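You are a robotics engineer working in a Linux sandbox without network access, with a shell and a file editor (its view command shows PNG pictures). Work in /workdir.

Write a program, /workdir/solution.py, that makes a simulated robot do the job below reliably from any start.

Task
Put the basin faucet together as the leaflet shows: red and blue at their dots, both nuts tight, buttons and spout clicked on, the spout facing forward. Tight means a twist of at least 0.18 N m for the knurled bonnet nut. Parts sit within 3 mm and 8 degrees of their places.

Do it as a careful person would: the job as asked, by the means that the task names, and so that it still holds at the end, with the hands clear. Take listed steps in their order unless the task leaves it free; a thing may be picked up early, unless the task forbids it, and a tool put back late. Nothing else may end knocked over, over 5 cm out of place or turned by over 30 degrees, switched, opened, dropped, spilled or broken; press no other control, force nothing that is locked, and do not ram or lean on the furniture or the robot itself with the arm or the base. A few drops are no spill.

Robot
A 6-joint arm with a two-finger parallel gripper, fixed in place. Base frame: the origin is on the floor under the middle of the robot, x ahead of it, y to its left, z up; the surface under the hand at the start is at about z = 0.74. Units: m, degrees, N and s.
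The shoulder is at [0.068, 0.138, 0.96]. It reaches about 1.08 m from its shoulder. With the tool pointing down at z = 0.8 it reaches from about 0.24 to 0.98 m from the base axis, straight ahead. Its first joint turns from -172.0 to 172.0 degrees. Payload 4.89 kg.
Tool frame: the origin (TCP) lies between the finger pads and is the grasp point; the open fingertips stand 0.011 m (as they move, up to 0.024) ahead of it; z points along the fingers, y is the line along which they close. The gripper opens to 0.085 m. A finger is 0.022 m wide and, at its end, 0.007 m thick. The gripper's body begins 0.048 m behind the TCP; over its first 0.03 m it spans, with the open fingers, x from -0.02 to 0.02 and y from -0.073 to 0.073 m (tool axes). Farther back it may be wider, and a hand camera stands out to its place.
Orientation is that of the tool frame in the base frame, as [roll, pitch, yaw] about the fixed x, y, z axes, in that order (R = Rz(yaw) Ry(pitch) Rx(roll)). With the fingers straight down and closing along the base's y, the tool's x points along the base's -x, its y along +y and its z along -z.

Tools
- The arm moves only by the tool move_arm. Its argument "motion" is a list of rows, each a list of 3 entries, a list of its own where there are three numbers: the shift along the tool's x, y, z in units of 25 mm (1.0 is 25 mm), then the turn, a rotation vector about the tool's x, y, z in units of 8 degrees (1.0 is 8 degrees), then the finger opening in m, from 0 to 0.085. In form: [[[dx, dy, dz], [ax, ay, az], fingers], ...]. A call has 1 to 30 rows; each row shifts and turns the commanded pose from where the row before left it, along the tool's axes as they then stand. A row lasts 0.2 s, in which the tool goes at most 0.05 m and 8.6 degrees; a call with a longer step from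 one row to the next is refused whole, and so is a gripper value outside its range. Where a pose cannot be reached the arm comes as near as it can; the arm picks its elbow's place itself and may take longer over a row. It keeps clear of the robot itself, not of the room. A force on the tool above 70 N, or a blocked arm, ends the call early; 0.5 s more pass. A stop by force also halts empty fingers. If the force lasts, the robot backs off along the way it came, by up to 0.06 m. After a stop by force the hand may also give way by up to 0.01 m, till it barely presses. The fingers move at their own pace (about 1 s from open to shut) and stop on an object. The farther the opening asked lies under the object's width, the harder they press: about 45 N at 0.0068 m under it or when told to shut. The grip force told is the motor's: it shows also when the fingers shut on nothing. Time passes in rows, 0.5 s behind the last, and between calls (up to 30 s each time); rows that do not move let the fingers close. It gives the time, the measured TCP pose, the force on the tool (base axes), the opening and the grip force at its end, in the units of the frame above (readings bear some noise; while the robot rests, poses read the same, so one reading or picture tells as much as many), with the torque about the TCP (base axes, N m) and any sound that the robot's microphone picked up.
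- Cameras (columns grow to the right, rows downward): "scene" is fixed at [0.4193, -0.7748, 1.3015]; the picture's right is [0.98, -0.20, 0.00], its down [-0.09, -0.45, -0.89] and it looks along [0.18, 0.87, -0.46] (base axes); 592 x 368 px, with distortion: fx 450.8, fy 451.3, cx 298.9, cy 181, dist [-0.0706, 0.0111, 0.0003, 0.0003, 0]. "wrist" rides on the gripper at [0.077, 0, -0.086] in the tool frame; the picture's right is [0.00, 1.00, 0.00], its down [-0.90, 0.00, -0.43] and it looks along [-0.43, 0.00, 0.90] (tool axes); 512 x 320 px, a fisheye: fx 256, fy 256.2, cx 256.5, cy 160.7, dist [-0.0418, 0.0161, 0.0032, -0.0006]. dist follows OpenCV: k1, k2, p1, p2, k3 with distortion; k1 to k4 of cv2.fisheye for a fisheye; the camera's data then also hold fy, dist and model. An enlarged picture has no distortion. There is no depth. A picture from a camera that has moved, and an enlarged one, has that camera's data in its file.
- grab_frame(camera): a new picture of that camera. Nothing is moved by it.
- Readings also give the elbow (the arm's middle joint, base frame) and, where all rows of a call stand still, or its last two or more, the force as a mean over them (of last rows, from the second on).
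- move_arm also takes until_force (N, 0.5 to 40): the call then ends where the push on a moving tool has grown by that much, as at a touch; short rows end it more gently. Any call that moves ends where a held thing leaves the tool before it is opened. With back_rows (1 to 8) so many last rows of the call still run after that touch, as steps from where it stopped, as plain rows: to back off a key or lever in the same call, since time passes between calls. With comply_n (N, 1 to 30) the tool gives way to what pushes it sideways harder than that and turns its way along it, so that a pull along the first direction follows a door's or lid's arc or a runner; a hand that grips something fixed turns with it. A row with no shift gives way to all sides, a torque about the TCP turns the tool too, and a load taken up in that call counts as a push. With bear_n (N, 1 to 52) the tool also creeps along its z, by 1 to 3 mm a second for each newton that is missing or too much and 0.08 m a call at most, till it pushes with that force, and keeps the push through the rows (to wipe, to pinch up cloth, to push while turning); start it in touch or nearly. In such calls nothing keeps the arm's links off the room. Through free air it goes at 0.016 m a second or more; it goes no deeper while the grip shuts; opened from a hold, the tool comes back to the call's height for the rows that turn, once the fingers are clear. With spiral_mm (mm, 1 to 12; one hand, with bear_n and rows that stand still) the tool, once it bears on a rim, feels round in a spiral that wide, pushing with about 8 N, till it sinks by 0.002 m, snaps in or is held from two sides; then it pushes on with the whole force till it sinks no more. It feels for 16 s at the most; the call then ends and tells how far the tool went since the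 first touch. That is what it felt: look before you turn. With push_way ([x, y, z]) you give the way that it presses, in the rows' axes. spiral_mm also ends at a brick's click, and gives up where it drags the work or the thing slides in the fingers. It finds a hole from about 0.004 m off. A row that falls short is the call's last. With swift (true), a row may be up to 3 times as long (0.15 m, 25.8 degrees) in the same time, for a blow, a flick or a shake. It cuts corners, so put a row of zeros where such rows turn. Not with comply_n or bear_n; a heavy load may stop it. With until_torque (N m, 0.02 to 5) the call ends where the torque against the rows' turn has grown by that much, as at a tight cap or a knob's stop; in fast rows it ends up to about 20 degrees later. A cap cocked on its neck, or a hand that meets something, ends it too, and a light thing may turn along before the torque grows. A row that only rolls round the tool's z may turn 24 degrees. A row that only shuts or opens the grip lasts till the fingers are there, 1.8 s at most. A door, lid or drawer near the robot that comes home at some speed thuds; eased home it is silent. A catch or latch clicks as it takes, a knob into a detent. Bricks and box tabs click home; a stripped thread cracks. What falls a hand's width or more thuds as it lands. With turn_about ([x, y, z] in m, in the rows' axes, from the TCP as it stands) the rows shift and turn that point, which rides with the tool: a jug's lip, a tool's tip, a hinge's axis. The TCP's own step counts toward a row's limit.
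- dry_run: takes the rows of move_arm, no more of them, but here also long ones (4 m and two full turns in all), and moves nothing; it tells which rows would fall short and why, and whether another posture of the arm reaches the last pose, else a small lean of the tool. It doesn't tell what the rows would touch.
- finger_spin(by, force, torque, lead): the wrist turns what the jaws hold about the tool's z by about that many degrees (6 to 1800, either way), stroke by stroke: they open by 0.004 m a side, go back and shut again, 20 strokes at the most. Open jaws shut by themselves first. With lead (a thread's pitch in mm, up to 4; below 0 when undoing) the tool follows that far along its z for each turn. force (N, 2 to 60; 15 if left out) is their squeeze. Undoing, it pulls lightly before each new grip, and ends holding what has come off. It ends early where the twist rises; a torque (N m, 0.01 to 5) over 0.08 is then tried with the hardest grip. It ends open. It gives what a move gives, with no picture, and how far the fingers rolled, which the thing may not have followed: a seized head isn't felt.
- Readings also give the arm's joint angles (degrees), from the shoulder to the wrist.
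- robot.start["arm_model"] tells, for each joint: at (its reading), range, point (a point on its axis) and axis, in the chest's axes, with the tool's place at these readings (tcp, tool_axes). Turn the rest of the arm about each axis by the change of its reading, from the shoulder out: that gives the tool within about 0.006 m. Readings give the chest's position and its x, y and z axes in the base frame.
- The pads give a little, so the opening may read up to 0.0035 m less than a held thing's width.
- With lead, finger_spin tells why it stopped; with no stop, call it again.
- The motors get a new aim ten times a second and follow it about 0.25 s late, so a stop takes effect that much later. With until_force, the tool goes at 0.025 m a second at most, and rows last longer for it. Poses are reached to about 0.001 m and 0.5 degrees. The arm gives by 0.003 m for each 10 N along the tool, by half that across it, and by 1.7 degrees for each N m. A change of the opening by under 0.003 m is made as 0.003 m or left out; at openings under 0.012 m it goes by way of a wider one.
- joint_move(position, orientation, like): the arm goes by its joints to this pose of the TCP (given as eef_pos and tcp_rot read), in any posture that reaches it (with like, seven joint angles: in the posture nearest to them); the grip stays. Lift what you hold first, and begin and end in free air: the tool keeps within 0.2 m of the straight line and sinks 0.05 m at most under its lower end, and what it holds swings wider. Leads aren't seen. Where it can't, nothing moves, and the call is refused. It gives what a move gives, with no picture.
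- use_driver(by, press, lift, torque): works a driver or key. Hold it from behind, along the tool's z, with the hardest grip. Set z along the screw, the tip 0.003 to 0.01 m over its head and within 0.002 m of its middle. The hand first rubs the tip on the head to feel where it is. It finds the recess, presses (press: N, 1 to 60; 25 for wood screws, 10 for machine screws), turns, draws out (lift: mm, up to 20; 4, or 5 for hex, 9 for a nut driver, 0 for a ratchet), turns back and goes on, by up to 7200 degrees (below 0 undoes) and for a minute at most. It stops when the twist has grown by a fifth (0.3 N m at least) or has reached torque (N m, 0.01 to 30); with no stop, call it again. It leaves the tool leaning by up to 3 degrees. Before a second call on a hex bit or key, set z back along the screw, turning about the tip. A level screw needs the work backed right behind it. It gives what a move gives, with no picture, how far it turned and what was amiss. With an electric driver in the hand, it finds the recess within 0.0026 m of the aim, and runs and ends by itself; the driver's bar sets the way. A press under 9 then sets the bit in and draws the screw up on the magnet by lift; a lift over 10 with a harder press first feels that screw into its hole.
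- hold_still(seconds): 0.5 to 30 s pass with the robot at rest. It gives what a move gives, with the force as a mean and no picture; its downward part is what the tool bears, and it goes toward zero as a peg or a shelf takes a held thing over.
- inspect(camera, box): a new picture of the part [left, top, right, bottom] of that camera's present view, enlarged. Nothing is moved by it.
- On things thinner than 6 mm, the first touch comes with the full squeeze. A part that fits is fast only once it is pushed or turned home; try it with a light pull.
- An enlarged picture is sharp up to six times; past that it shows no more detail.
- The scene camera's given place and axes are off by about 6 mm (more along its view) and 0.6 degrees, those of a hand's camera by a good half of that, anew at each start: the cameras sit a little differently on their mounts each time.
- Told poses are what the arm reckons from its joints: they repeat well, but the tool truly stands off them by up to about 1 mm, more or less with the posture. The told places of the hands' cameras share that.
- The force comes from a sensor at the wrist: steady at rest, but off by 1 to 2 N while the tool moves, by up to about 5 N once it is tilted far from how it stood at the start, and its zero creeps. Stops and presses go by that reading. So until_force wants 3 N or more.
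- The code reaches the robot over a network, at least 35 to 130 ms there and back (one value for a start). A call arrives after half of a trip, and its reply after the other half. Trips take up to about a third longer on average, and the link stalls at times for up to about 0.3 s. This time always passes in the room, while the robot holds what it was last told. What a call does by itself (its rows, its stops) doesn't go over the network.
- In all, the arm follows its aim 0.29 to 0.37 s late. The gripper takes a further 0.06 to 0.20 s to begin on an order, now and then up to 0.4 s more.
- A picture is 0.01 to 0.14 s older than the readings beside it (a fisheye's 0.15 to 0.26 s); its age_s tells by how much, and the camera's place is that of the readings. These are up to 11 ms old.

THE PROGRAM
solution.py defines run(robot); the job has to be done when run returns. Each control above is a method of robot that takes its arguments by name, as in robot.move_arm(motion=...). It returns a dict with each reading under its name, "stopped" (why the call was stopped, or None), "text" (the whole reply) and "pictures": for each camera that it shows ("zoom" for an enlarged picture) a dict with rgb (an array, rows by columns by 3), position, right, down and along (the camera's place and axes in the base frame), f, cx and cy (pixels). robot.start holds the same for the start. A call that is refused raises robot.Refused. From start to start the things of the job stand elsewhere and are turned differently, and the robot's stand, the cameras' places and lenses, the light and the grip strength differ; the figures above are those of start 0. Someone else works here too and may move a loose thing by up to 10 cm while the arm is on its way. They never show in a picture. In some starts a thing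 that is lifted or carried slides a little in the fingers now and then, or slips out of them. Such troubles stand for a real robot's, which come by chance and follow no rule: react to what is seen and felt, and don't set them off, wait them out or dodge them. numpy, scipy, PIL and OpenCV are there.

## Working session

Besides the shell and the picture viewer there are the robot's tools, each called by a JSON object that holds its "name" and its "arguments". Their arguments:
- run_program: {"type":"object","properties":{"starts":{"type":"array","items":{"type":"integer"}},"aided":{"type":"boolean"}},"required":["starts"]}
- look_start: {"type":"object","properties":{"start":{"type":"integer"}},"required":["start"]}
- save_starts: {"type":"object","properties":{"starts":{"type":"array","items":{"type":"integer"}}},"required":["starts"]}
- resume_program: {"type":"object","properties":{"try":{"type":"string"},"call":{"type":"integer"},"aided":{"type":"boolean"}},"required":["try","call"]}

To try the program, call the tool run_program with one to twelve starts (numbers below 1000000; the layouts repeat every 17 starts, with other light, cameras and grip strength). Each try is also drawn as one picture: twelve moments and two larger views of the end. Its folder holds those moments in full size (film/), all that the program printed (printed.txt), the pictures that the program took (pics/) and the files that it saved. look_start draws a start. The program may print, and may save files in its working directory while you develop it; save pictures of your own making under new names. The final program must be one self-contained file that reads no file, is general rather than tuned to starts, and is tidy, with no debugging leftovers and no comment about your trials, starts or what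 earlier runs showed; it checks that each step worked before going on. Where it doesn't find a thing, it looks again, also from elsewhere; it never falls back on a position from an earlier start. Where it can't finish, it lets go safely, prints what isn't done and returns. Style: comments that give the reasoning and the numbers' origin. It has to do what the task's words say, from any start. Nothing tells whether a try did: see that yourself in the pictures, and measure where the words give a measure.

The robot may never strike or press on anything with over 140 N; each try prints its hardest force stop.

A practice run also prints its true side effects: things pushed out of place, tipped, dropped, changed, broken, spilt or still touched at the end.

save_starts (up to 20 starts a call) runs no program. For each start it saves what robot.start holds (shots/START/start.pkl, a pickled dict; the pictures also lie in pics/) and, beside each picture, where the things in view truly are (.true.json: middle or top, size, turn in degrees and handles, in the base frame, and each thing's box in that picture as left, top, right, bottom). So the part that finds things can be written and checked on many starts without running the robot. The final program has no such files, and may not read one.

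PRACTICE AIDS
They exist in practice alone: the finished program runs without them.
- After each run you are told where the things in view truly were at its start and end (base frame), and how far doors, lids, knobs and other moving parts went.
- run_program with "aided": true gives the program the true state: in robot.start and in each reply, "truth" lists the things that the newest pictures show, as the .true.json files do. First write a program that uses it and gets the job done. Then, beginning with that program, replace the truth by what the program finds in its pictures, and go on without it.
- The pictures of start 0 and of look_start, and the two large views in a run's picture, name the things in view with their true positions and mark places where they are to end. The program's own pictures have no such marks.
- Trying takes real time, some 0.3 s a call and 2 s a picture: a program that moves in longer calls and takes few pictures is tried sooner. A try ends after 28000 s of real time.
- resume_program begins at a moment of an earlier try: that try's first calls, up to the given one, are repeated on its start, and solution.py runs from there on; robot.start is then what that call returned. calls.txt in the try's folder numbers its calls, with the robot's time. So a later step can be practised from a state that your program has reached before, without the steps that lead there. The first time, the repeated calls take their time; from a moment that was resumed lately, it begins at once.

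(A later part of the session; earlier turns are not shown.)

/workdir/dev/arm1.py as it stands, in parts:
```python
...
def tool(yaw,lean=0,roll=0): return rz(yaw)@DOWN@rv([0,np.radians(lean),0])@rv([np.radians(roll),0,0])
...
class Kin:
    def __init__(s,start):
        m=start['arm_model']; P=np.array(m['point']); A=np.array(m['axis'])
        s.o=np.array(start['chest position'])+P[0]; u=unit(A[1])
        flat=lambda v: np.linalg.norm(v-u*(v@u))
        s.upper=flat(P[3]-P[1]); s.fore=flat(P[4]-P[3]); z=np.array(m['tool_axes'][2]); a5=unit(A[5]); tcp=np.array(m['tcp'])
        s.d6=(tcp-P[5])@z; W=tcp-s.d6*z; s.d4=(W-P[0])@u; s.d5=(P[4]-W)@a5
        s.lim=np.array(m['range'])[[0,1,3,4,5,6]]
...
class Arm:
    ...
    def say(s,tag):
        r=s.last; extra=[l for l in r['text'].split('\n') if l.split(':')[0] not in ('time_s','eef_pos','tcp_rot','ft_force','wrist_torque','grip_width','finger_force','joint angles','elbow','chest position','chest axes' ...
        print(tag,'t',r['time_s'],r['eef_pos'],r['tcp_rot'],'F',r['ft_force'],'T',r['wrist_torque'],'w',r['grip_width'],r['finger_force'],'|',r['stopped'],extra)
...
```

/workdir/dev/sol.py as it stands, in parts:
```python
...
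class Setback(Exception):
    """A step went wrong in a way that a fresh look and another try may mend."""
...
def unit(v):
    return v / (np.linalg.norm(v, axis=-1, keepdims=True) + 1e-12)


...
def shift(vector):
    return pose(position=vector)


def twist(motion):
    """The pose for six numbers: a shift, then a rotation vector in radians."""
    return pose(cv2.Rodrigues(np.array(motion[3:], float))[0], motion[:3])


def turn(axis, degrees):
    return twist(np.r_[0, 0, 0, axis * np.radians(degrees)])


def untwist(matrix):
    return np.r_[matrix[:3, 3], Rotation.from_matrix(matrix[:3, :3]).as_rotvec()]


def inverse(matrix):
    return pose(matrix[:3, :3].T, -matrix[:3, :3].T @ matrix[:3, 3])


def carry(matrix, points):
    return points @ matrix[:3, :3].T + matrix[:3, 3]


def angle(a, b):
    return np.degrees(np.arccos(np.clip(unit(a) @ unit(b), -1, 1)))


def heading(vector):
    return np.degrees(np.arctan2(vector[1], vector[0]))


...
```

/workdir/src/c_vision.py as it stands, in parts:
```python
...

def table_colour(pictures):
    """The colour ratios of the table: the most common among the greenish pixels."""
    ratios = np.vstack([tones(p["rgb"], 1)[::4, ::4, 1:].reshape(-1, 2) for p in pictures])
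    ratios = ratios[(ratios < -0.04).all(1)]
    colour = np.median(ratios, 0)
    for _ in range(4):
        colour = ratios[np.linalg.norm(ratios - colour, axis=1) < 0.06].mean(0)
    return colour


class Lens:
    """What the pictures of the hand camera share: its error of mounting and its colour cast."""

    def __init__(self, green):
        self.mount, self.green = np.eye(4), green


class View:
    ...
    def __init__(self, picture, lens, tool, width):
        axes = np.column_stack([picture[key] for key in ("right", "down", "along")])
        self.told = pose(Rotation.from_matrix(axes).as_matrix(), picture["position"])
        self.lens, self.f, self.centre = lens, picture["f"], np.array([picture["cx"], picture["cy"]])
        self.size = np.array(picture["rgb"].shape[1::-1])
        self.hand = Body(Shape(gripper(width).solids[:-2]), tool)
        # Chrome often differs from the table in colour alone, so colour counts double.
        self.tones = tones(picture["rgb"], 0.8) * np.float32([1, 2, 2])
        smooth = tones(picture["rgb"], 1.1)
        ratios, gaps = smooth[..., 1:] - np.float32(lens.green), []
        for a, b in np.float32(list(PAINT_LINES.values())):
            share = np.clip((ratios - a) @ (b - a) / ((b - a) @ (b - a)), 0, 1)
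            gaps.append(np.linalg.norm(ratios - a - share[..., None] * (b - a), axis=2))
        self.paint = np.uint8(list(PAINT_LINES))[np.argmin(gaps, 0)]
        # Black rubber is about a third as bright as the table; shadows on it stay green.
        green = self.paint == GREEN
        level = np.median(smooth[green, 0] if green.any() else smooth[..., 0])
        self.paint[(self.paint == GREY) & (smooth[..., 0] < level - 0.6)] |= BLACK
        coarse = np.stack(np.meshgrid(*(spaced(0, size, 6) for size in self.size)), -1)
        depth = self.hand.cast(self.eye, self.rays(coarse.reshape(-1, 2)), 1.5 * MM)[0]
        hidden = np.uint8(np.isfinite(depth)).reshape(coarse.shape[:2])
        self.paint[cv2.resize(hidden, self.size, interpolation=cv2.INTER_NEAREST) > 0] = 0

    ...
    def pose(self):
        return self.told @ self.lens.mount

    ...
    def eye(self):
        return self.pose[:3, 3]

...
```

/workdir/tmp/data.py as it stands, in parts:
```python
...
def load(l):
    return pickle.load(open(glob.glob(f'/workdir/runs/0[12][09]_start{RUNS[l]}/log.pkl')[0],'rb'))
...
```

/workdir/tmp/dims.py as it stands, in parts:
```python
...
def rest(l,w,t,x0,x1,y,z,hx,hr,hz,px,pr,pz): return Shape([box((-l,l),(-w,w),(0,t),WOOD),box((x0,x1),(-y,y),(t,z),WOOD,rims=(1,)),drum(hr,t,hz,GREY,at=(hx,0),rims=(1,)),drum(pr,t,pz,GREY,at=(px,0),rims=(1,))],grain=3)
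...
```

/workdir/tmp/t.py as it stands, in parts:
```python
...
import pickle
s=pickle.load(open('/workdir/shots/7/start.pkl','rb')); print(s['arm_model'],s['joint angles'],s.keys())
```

View /workdir/tmp/m.png

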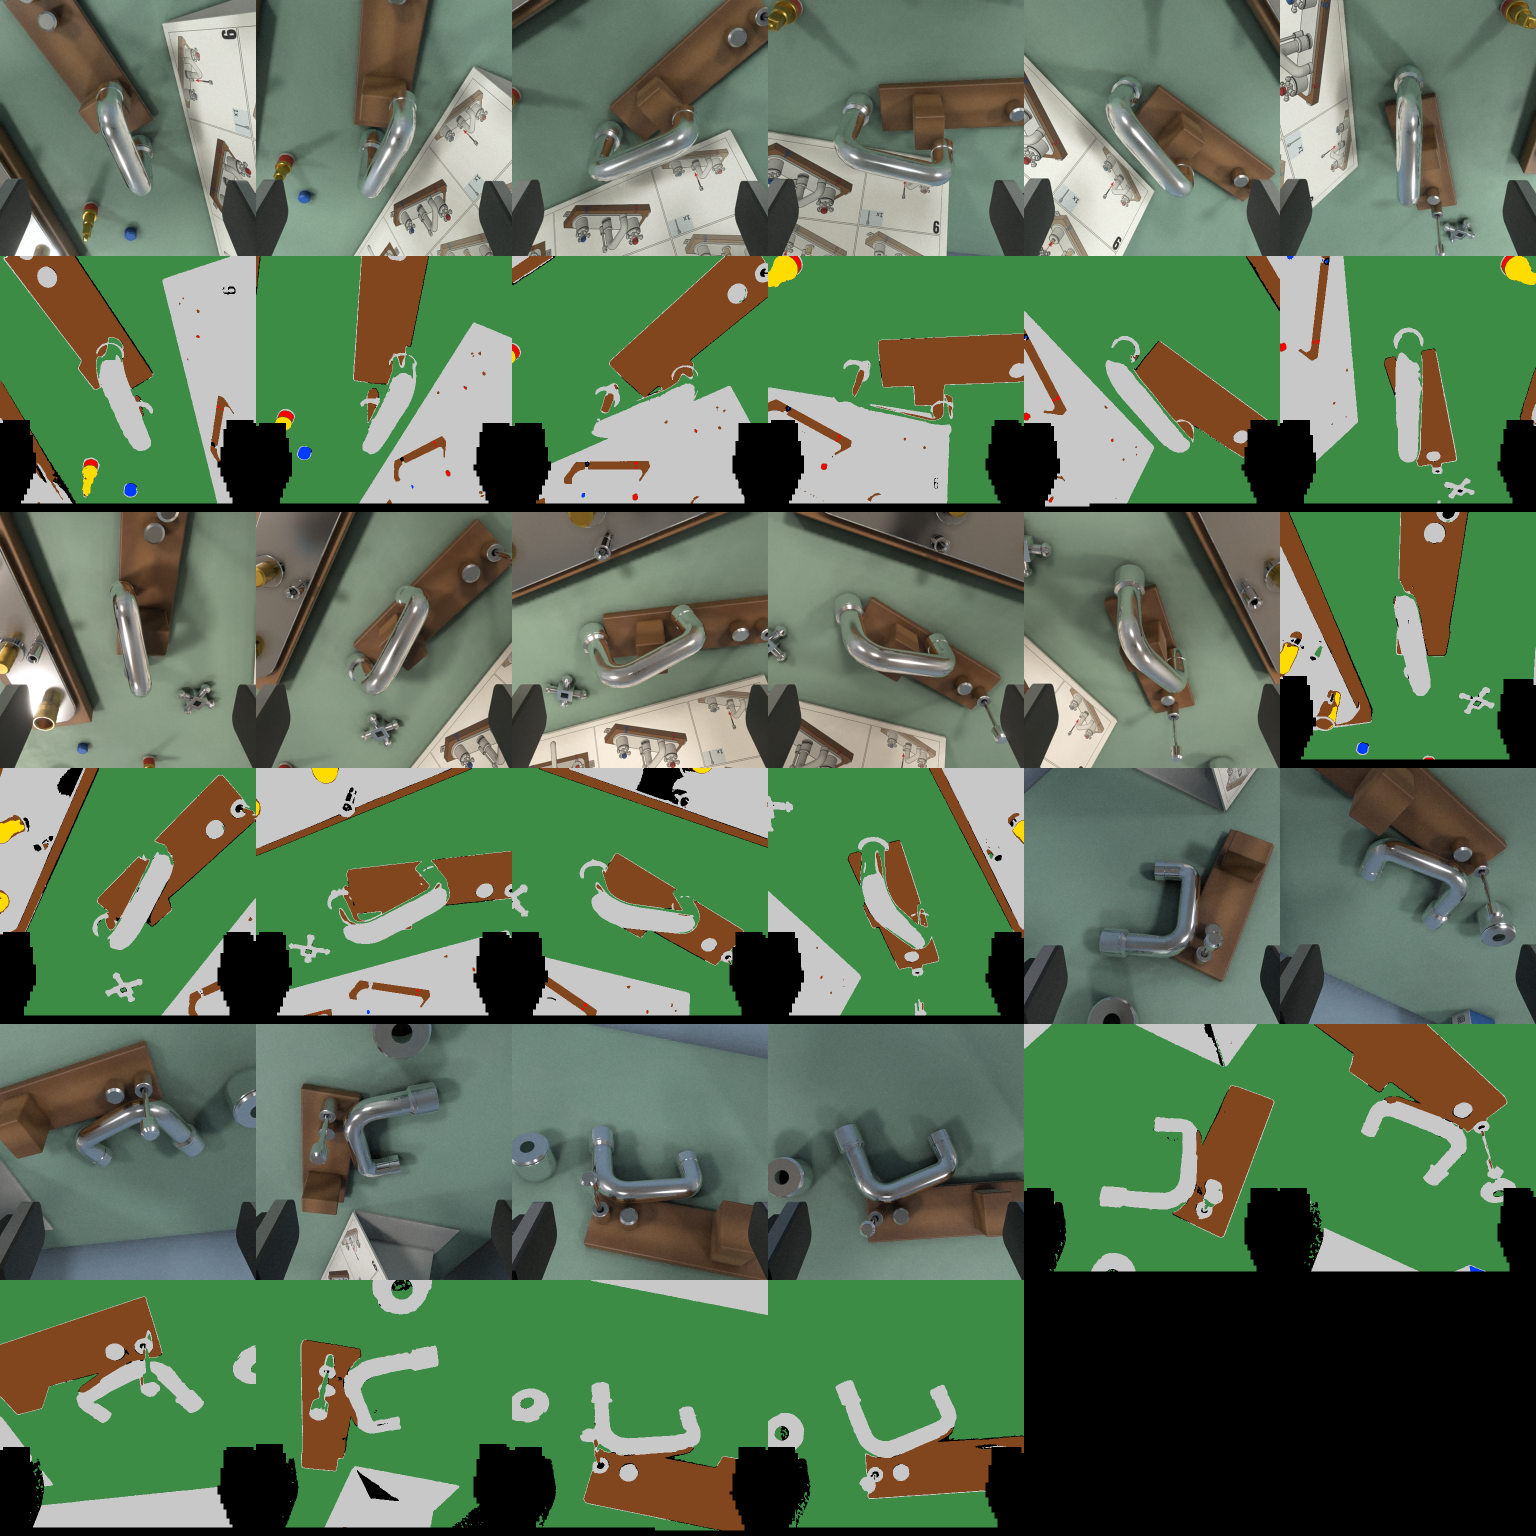

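```bash
cd /workdir/runs; cut -c1-230 013_start41/printed.txt | head -48; cd ../tmp; python3 - <<'E'
import pickle,numpy as np
for n in (0,1,2,3,5,8,13,21,30,1001):
    s=pickle.load(open(f'/workdir/shots/{n}/start.pkl','rb')); print(n,s['chest position'],s['chest axes'][0],s['eef_pos'],s['tcp_rot'],s['joint angles'])
E
```

```text
cart grip 13.1 z 0.0628 F [-0.3, -0.3, 0.0] T [0.05, -0.04, 0.0] w 0.0089 42.8  {}
cart down 22.6 z 0.1135 F [0.9, 0.8, -1.7] T [0.0, -0.06, 0.01] w 0.0089 42.6 stopped in row 8: the force on the tool changed by {}
  bottom at 0.0502
bear 24.3 z 0.1021 F [-1.5, -0.7, 19.7] T [-0.1, 0.01, 0.0] w 0.0089 43.0  {}
  bottom at 0.0388
bear 25.9 z 0.0972 F [-5.6, -2.2, 33.2] T [0.03, 0.04, 0.01] w 0.0089 42.4  {}
  bottom at 0.0339
bear 27.6 z 0.0972 F [-6.3, -2.5, 35.8] T [0.02, 0.04, 0.01] w 0.0089 42.2  {}
  bottom at 0.0339
relax 28.7 z 0.0972 F [-5.9, -2.6, 33.7] T [0.1, 0.03, -0.02] w 0.0089 42.7  {}
[('red valve ca', [0.545, 0.453, 0.806], 148.0, 0)]
nut grip 42.5 z 0.0257 F [-0.5, -0.2, 0.0] T [0.04, -0.02, -0.02] w 0.0365 42.7  {}
nut down 58.1 z 0.0846 F [0.4, 0.0, -0.6] T [0.0, 0.07, -0.01] w 0.0365 42.8 stopped in row 22: the force on the tool changed b {}
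  bottom at 0.0588
spin 126.3 z 0.0812 F [0.2, 0.0, 0.5] T [-0.01, 0.03, -0.01] w 0.054 0.0  {'fingers rolled': 1080.0, 'strokes': 7}
  bottom at 0.055377644769784795 [31.3, 35.1, 0.0, 93.3, 128.1, 89.8, 152.8]
spin 152.7 z 0.0813 F [-0.3, 0.0, 0.1] T [0.0, -0.04, 0.0] w 0.054 0.0 the twist at the wrist rose to the torque asked fo {'fingers rolled': 130.0, 'strokes': 3}
  bottom at 0.055477644769784784 [31.3, 35.0, 0.0, 93.6, 128.6, 89.7, 92.2]
twist 159.7 z 0.0712 F [1.0, -0.4, 2.4] T [0.09, 0.18, 0.18] w 0.0365 42.7  {}
-121.9
twist 160.7 z 0.0712 F [0.7, -0.1, 2.7] T [0.06, 0.11, 0.18] w 0.0365 42.9  {}
-122.1
twist 161.6 z 0.0712 F [-0.2, -0.6, 3.6] T [-0.04, -0.11, 0.33] w 0.0365 42.7  {}
-122.7
[('red valve ca', [0.545, 0.453, 0.805], 148.0, 0), ('knurled bonn', [0.545, 0.453, 0.793], -150.0, 0)]
cover grip 171.9 z 0.0435 F [0.3, 0.2, 0.6] T [-0.02, 0.06, 0.0] w 0.0437 40.8  {}
cover down 187.6 z 0.0737 F [0.5, 0.2, 1.3] T [0.0, 0.07, 0.0] w 0.0437 40.9 stopped in row 7: the force on the tool changed by {}
  bottom at 0.0299
[('red valve ca', [0.545, 0.453, 0.805], 148.0, 0), ('chrome valve', [0.545, 0.453, 0.79], 113.0, 0), ('knurled bonn', [0.545, 0.453, 0.793], -150.0, 0)]
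handle grip 204.0 z 0.0217 F [0.1, 0.5, 0.1] T [-0.07, 0.01, 0.0] w 0.0569 41.4  {}
handle down 214.7 z 0.0949 F [0.7, 0.3, 1.0] T [0.03, -0.01, 0.0] w 0.0569 42.3 stopped in row 16: the force on the tool changed b {}
  bottom at 0.0734
[('red valve ca', [0.545, 0.453, 0.805], 148.0, 0), ('chrome valve', [0.545, 0.453, 0.79], 113.0, 0), ('cross handle', [0.545, 0.452, 0.821], -32.0, 0), ('knurled bonn', [0.545, 0.453, 0.793], -150.0, 0)]
seal grip 225.0 z 0.0252 F [0.4, 0.2, 1.3] T [-0.06, 0.06, 0.0] w 0.0276 1.0  {}
seal down 239.8 z 0.059 F [0.4, 0.0, 0.9] T [-0.03, 0.08, 0.01] w 0.0269 0.2 stopped in row 18: the force on the tool changed b {}
  bottom at 0.0342
[]
spout grip 255.1 z 0.0267 F [0.2, 2.1, 1.8] T [-0.19, -0.17, 0.06] w 0.0233 42.3  {}
up 257.0 z 0.206 F [-0.9, 1.1, -2.4] T [-0.19, -0.02, 0.05] w 0.0228 42.6  {}
swung 263.7 z 0.1963 F [-1.4, 2.2, -2.8] T [-0.17, -0.14, 0.14] w 0.0228 42.4  {}
down 269.2 z 0.1242 F [-1.3, 1.2, -2.3] T [-0.11, -0.18, 0.09] w 0.0228 42.7 stopped in row 7: the force on the tool changed by {}
  bottom at 0.05809545477950816
bear 270.9 z 0.1108 F [-1.2, 5.9, -0.1] T [0.24, -0.12, 0.02] w 0.0228 42.7  {}
  bottom at 0.04469545477950819 , 0.02]
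grip_width: 0.0228
finger_force: 42.7
joint angles: [12.4, 50.6, 0.0, 62.0, 76.6, 59.8, -146.3]
elbow: [0.3789, 0.0768, 1.23]
0 [-0.0001, -0.0002, 0.9599] [1.0, 0.0001, 0.0] [0.5875, 0.1038, 1.1046] [180.0, 0.0, 180.0] [-3.3, 4.1, 0.0, 91.4, 95.5, 90.0, -3.3]
1 [0.0001, -0.0001, 0.9601] [1.0, 0.0, 0.0] [-0.0297, 0.6055, 1.0083] [180.0, 0.0, -180.0] [85.8, 16.8, 0.0, 90.4, 107.3, 90.0, 85.8]
2 [-0.0001, -0.0002, 0.9601] [1.0, -0.0003, 0.0] [0.5477, 0.1176, 1.014] [-179.9, 0.0, 180.0] [-1.9, 1.8, 0.0, 107.4, 109.2, 90.1, -1.9]
3 [-0.0, 0.0002, 0.9599] [1.0, 0.0, 0.0] [-0.1026, 0.5079, 1.0849] [-180.0, 0.0, -180.0] [93.2, 3.8, 0.0, 94.6, 98.4, 90.0, 93.2]
5 [0.0, 0.0, 0.96] [1.0, 0.0, 0.0] [0.5322, 0.2125, 1.1101] [180.0, 0.0, -180.0] [9.2, 1.3, 0.0, 93.6, 94.9, 90.0, 9.2]
8 [0.0001, 0.0001, 0.9599] [1.0, 0.0, 0.0] [0.0445, 0.4618, 1.0304] [180.0, 0.0, -180.0] [75.1, -4.5, 0.0, 111.1, 106.6, 90.0, 75.0]
13 [-0.0, 0.0, 0.9601] [1.0, 0.0, 0.0] [0.314, 0.5001, 1.0946] [-179.9, 0.1, 180.0] [49.3, 7.5, 0.0, 89.0, 96.5, 90.1, 49.3]
21 [-0.0, -0.0, 0.9599] [1.0, 0.0, 0.0] [-0.0048, 0.4548, 1.0853] [-179.9, 0.0, 179.9] [81.2, -6.6, 0.0, 104.6, 98.0, 90.1, 81.3]
30 [-0.0001, -0.0, 0.9599] [1.0, 0.0, 0.0] [0.0214, 0.4881, 1.0114] [-179.9, 0.0, -180.0] [78.6, 0.3, 0.0, 109.3, 109.5, 90.0, 78.6]
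1001 [-0.0, -0.0001, 0.96] [1.0, 0.0002, 0.0] [0.2556, 0.4079, 1.0262] [-179.9, 0.0, -179.8] [47.2, -5.7, 0.0, 112.7, 106.9, 90.1, 47.1]
```

```bash
cd /workdir; cat > src/e_arm.py <<'E'


# ----------------------------------------------------------------- the arm

DOWN = pose(np.diag([-1.0, 1, -1]))  # the tool's attitude with the fingers straight down
WIDE_OPEN = 0.085


def tool_attitude(yaw, lean=0):
    """With yaw along the arm the camera is on the robot's side; lean tips the fingers toward it."""
    return turn(Z, yaw) @ DOWN @ turn(Y, lean)


def blend(start, end, share):
    """The pose that lies so far along the straight way between two."""
    swivel = untwist(inverse(start) @ end) * [0, 0, 0, share, share, share]
    return shift(share * (end - start)[:3, 3]) @ start @ twist(swivel)


def paced(way, step):
    """Poses along way(0..1), so close that each is one row of move_arm."""
    count = 1
    while True:
        poses = [way(share) for share in np.linspace(0, 1, count + 1)]
        moves = np.array([untwist(inverse(a) @ b) for a, b in zip(poses, poses[1:])])
        excess = (np.linalg.norm(moves.reshape(-1, 2, 3), axis=2) / [step, np.radians(8)]).max()
        if excess <= 1:
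            return poses[1:]
        count = int(count * excess) + 1


class Kinematics:
    """The arm's postures with the elbow up, from the lengths in the robot's own model."""

    def __init__(self, start):
        model = start["arm_model"]
        points, axes, tcp = (np.array(model[key]) for key in ("point", "axis", "tcp"))
        across, ahead = unit(axes[1]), np.array(model["tool_axes"][2])
        self.shoulder = start["chest position"] + points[0]
        self.upper, self.fore = np.linalg.norm(np.cross(np.diff(points[2:5], axis=0), across), axis=1)
        self.hand = (tcp - points[5]) @ ahead
        wrist = tcp - self.hand * ahead
        self.offset, self.neck = (wrist - points[0]) @ across, (points[4] - wrist) @ unit(axes[5])
        # Keep off the joints' stops, off the stretched elbow and off the wrist's singular posture.
        self.ranges = np.delete(model["range"], 2, axis=0) + [4, -4]
        self.ranges[2, 0], self.ranges[4] = 12, (25, 155)

    def solve(self, tool):
        """The joint angles and points along forearm and wrist; None if out of reach."""
        x, ahead = tool[:3, 0], tool[:3, 2]
        wrist = tool[:3, 3] - self.hand * ahead - self.shoulder
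        if np.hypot(*wrist[:2]) < 2 * self.offset:
            return None
        pan = np.arctan2(wrist[1], wrist[0]) - np.arcsin(self.offset / np.hypot(*wrist[:2]))
        out, across = np.array([[np.cos(pan), np.sin(pan), 0], [-np.sin(pan), np.cos(pan), 0]])
        neck = unit(np.cross(across, ahead))
        knuckle = wrist + self.neck * neck
        reach, height = knuckle @ out, knuckle[2]
        cosine = (reach ** 2 + height ** 2 - self.upper ** 2 - self.fore ** 2) / (2 * self.upper * self.fore)
        if abs(cosine) > 1:
            return None
        bend = np.arccos(cosine)
        lift = np.arctan2(reach, height) - np.arctan2(self.fore * np.sin(bend), self.upper + self.fore * cosine)
        angles = np.degrees([pan, lift, bend, lift + bend - np.arctan2(neck[2], -neck @ out),
                             np.arccos(ahead @ across), np.arctan2(np.cross(neck, x) @ ahead, neck @ x)])
        if (angles < self.ranges[:, 0]).any() or (angles > self.ranges[:, 1]).any():
            return None
        elbow = self.upper * (np.sin(lift) * out + np.cos(lift) * Z)
        chain = [elbow, knuckle - self.offset * across, knuckle, wrist]
        return angles, self.shoulder + np.vstack([np.linspace(a, b, 6) for a, b in zip(chain, chain[1:])])

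    @staticmethod
    def attitude(angles):
        pan, lift, bend, pitch, swivel, roll = angles
        return turn(Z, pan) @ turn(Y, lift + bend - pitch) @ turn(X, 90 - swivel) @ DOWN @ turn(Z, roll)

    def polar(self, point):
        """A point's distance from the first joint's axis, its bearing from there and its height."""
        return np.array([np.hypot(*(point - self.shoulder)[:2]), heading(point - self.shoulder), point[2]])

    def point(self, radius, bearing, height):
        return np.r_[self.shoulder[:2], height] + radius * turn(Z, bearing)[:3, 0]


class Arm:
    """The robot's controls in terms of poses.

    The rows of move_arm add up on a commanded pose that is never told, and the
    tool sticks up to 0.6 mm and 0.3 degrees off it. So that pose, the aim, is
    tracked here and corrected by the readings with a Kalman filter.
    """

    def __init__(self, robot):
        self.robot, self.kinematics = robot, Kinematics(robot.start)
        self.opening = WIDE_OPEN
        self.note(robot.start, resync=True)
        self.fisheye = robot.start["pictures"]["wrist"]
        self.camera = inverse(self.tool) @ camera_pose(self.fisheye)

    def note(self, reply, resync=False):
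        self.reply, self.width = reply, reply["grip_width"]
        self.force = np.array(reply["ft_force"])
        self.tool = pose(Rotation.from_euler("xyz", reply["tcp_rot"], degrees=True).as_matrix(), reply["eef_pos"])
        if resync:
            self.aim, self.doubt = self.tool, np.diag(np.repeat([1 * MM, 0.006], 3) ** 2)

    def angles(self):
        return np.delete(self.reply["joint angles"], 2)

    def correct_aim(self, travelled):
        # An error in the aim's turn becomes one of position as the tool travels.
        growth = np.eye(6)
        growth[:3, 3:] = np.cross(travelled, np.eye(3))
        self.doubt = growth @ self.doubt @ growth.T + np.diag(np.repeat([0.1 * MM, 0.0003], 3) ** 2)
        gain = self.doubt @ np.linalg.inv(self.doubt + np.diag(np.repeat([0.5 * MM, 0.004], 3) ** 2))
        change = gain @ np.r_[(self.tool - self.aim)[:3, 3], untwist(self.tool @ inverse(self.aim))[3:]]
        self.aim = pose((twist(change) @ self.aim)[:3, :3], self.aim[:3, 3] + change[:3])
        self.doubt -= gain @ self.doubt

    def follow(self, poses, steer=True, **options):
        """Go through the poses, one a row. Returns why the robot stopped early, or None."""
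        for first in range(0, len(poses), 30):
            stretch = [self.aim, *poses[first:first + 30]]
            moves = [untwist(inverse(a) @ b) for a, b in zip(stretch, stretch[1:])]
            rows = [[(move[:3] / 0.025).tolist(), (np.degrees(move[3:]) / 8).tolist(), float(self.opening)]
                    for move in moves]
            self.aim = stretch[-1]
            reply = self.robot.move_arm(motion=rows, **options)
            self.note(reply, resync=bool(reply["stopped"]) or "bear_n" in options)
            if reply["stopped"]:
                if "left the tool" in reply["stopped"]:
                    raise Setback("the part left the fingers")
                return reply["stopped"]
            if steer and "bear_n" not in options:
                self.correct_aim((stretch[-1] - stretch[0])[:3, 3])
        return None

    def move(self, poses):
        """Go through free air; a stop there is a setback."""
        if stopped := self.follow(poses):
            raise Setback(stopped)

    def line(self, target, step=0.02):
        self.move(paced(functools.partial(blend, self.aim, target), step))

    def feel(self, target, force):
        """Go straight toward the target till something pushes back so hard. Tells whether it did."""
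        way = paced(functools.partial(blend, self.aim, target), 4 * MM)
        return bool(self.follow(way, steer=False, until_force=force))

    def settle_on(self, target):
        """Nudge the aim till the tool itself stands within 0.3 mm over the target's place."""
        self.line(target)
        for _ in range(5):
            miss = (target - self.tool)[:3, 3] * [1, 1, 0]
            if np.linalg.norm(miss) < 0.3 * MM:
                break
            self.follow([shift(0.7 * miss) @ self.aim], steer=False)

    def bear(self, force, **options):
        """Push straight down with that force for two seconds, then take the load off again.

        Returns the tool's pose under the load, and whether a click was heard.
        """
        self.follow([self.aim] * 10, bear_n=force, push_way=(-self.aim[2, :3]).tolist(), **options)
        return self.tool, bool(self.reply.get("heard"))

    def unload(self):
        """Back the aim out of what is pressed; the arm gives 3 mm for each 10 N, half that sideways."""
        self.follow([shift(self.force * [0.15, 0.15, 0.3] * MM) @ self.aim], steer=False)
        self.note(self.reply, resync=True)

    def grip(self, opening):
        self.opening = opening
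        self.follow([self.aim], steer=False)

    def picture(self, point=None, size=None):
        """An enlarged picture, size wide at that point; without a point, the widest square one."""
        box = [96, 0, 416, 320]
        if point is not None:
            local = carry(inverse(self.tool @ self.camera), point)
            tilt = np.radians(angle(local, Z))
            bent = tilt * np.polyval([*self.fisheye["dist"][::-1], 1], tilt ** 2)
            middle = [self.fisheye["cx"], self.fisheye["cy"]] + self.fisheye["f"] * bent * unit(local[:2])
            # A box of 64 pixels is enlarged a little past the six times at which it stays sharp.
            half = np.clip(self.fisheye["f"] * size / 2 / np.linalg.norm(local), 32, 160)
            middle = np.clip(middle, half, [512 - half, 320 - half])
            box = np.r_[middle - half, middle + half].astype(int).tolist()
        # Pictures are up to 0.26 s older than the readings, so the arm has to be at rest.
        self.note(self.robot.hold_still(seconds=0.5))
        return self.robot.inspect(camera="wrist", box=box)["pictures"]["zoom"]
E
python3 - <<'E'
import re
p='/workdir/src/c_vision.py'; s=open(p).read()
s=s.replace('''class Lens:''','''def camera_pose(picture):
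    axes = np.column_stack([picture[key] for key in ("right", "down", "along")])
    return pose(Rotation.from_matrix(axes).as_matrix(), picture["position"])


class Lens:''')
s=s.replace('''        axes = np.column_stack([picture[key] for key in ("right", "down", "along")])
        self.told = pose(Rotation.from_matrix(axes).as_matrix(), picture["position"])
        self.lens, self.f, self.centre = lens, picture["f"], np.array([picture["cx"], picture["cy"]])
''','''        self.told, self.lens = camera_pose(picture), lens
        self.f, self.centre = picture["f"], np.array([picture["cx"], picture["cy"]])
''')
open(p,'w').write(s)
E
grep -n "heard" runs/01[1-8]*/printed.txt | head -5; grep -h "fell short\|falls short" -r runs/*/printed.txt runs/*/calls.txt | head -3; head -c 1500 runs/013_start41/calls.txt
```

```text
runs/011_start24/printed.txt:24:push 197.8 z 0.1163 F [-0.1, 0.0, 16.2] T [-0.08, -0.05, 0.02] w 0.018 51.8  {'heard': 'snap'}
runs/013_start41/printed.txt:54:bear 274.3 z 0.0986 F [-1.5, 3.7, 31.0] T [0.21, 0.16, 0.09] w 0.0228 42.1  {'heard': 'snap'}
1 3.9 s move_arm
2 5.2 s move_arm
3 6.3 s move_arm
4 7.2 s move_arm
5 8.1 s move_arm
6 9.8 s move_arm
7 10.7 s move_arm
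8 11.6 s move_arm
9 13.1 s move_arm
10 14.6 s move_arm
11 15.7 s hold_still
12 15.8 s inspect
13 18.5 s move_arm
14 19.6 s move_arm
15 20.4 s move_arm
16 22.6 s move_arm
17 24.3 s move_arm
18 25.9 s move_arm
19 27.6 s move_arm
20 28.7 s move_arm
21 30.9 s move_arm
22 32.2 s move_arm
23 32.2 s inspect
24 34.1 s move_arm
25 35.7 s move_arm
26 36.6 s move_arm
27 37.5 s move_arm
28 38.4 s move_arm
29 39.2 s move_arm
30 40.1 s move_arm
31 41.0 s move_arm
32 42.5 s move_arm
33 44.5 s move_arm
34 45.5 s hold_still
35 45.6 s inspect
36 47.5 s move_arm
37 48.6 s move_arm
38 49.5 s move_arm
39 50.4 s move_arm
40 51.3 s move_arm
41 52.1 s move_arm
42 53.0 s move_arm
43 58.1 s move_arm
44 126.3 s finger_spin
45 152.7 s finger_spin
46 156.4 s move_arm
47 157.3 s move_arm
48 158.8 s move_arm
49 159.7 s move_arm
50 160.7 s move_arm
51 161.6 s move_arm
52 162.9 s move_arm
53 164.4 s move_arm
54 164.5 s inspect
55 167.4 s move_arm
56 168.9 s move_arm
57 169.8 s move_arm
58 171.9 s move_arm
59 173.6 s move_arm
60 174.7 s hold_still
61 174.8 s inspect
62 177.8 s move_arm
63 178.9 s move_arm
64 185.6 s move_arm
65 187.6 s move_arm
66 188.9 s move_arm
67 190.4 s move_arm
68 190.5 s inspect
69 193.9 s move_arm
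70 196.4 s move_arm
71 197.5 s move_arm
72 198.4 s move_arm
73 199.3 s move_arm
74 200.2 s move_arm
75 201.0 s move_arm
76 201.9 s move_arm
77 204.0 s move_arm
78 205.9 s m
```

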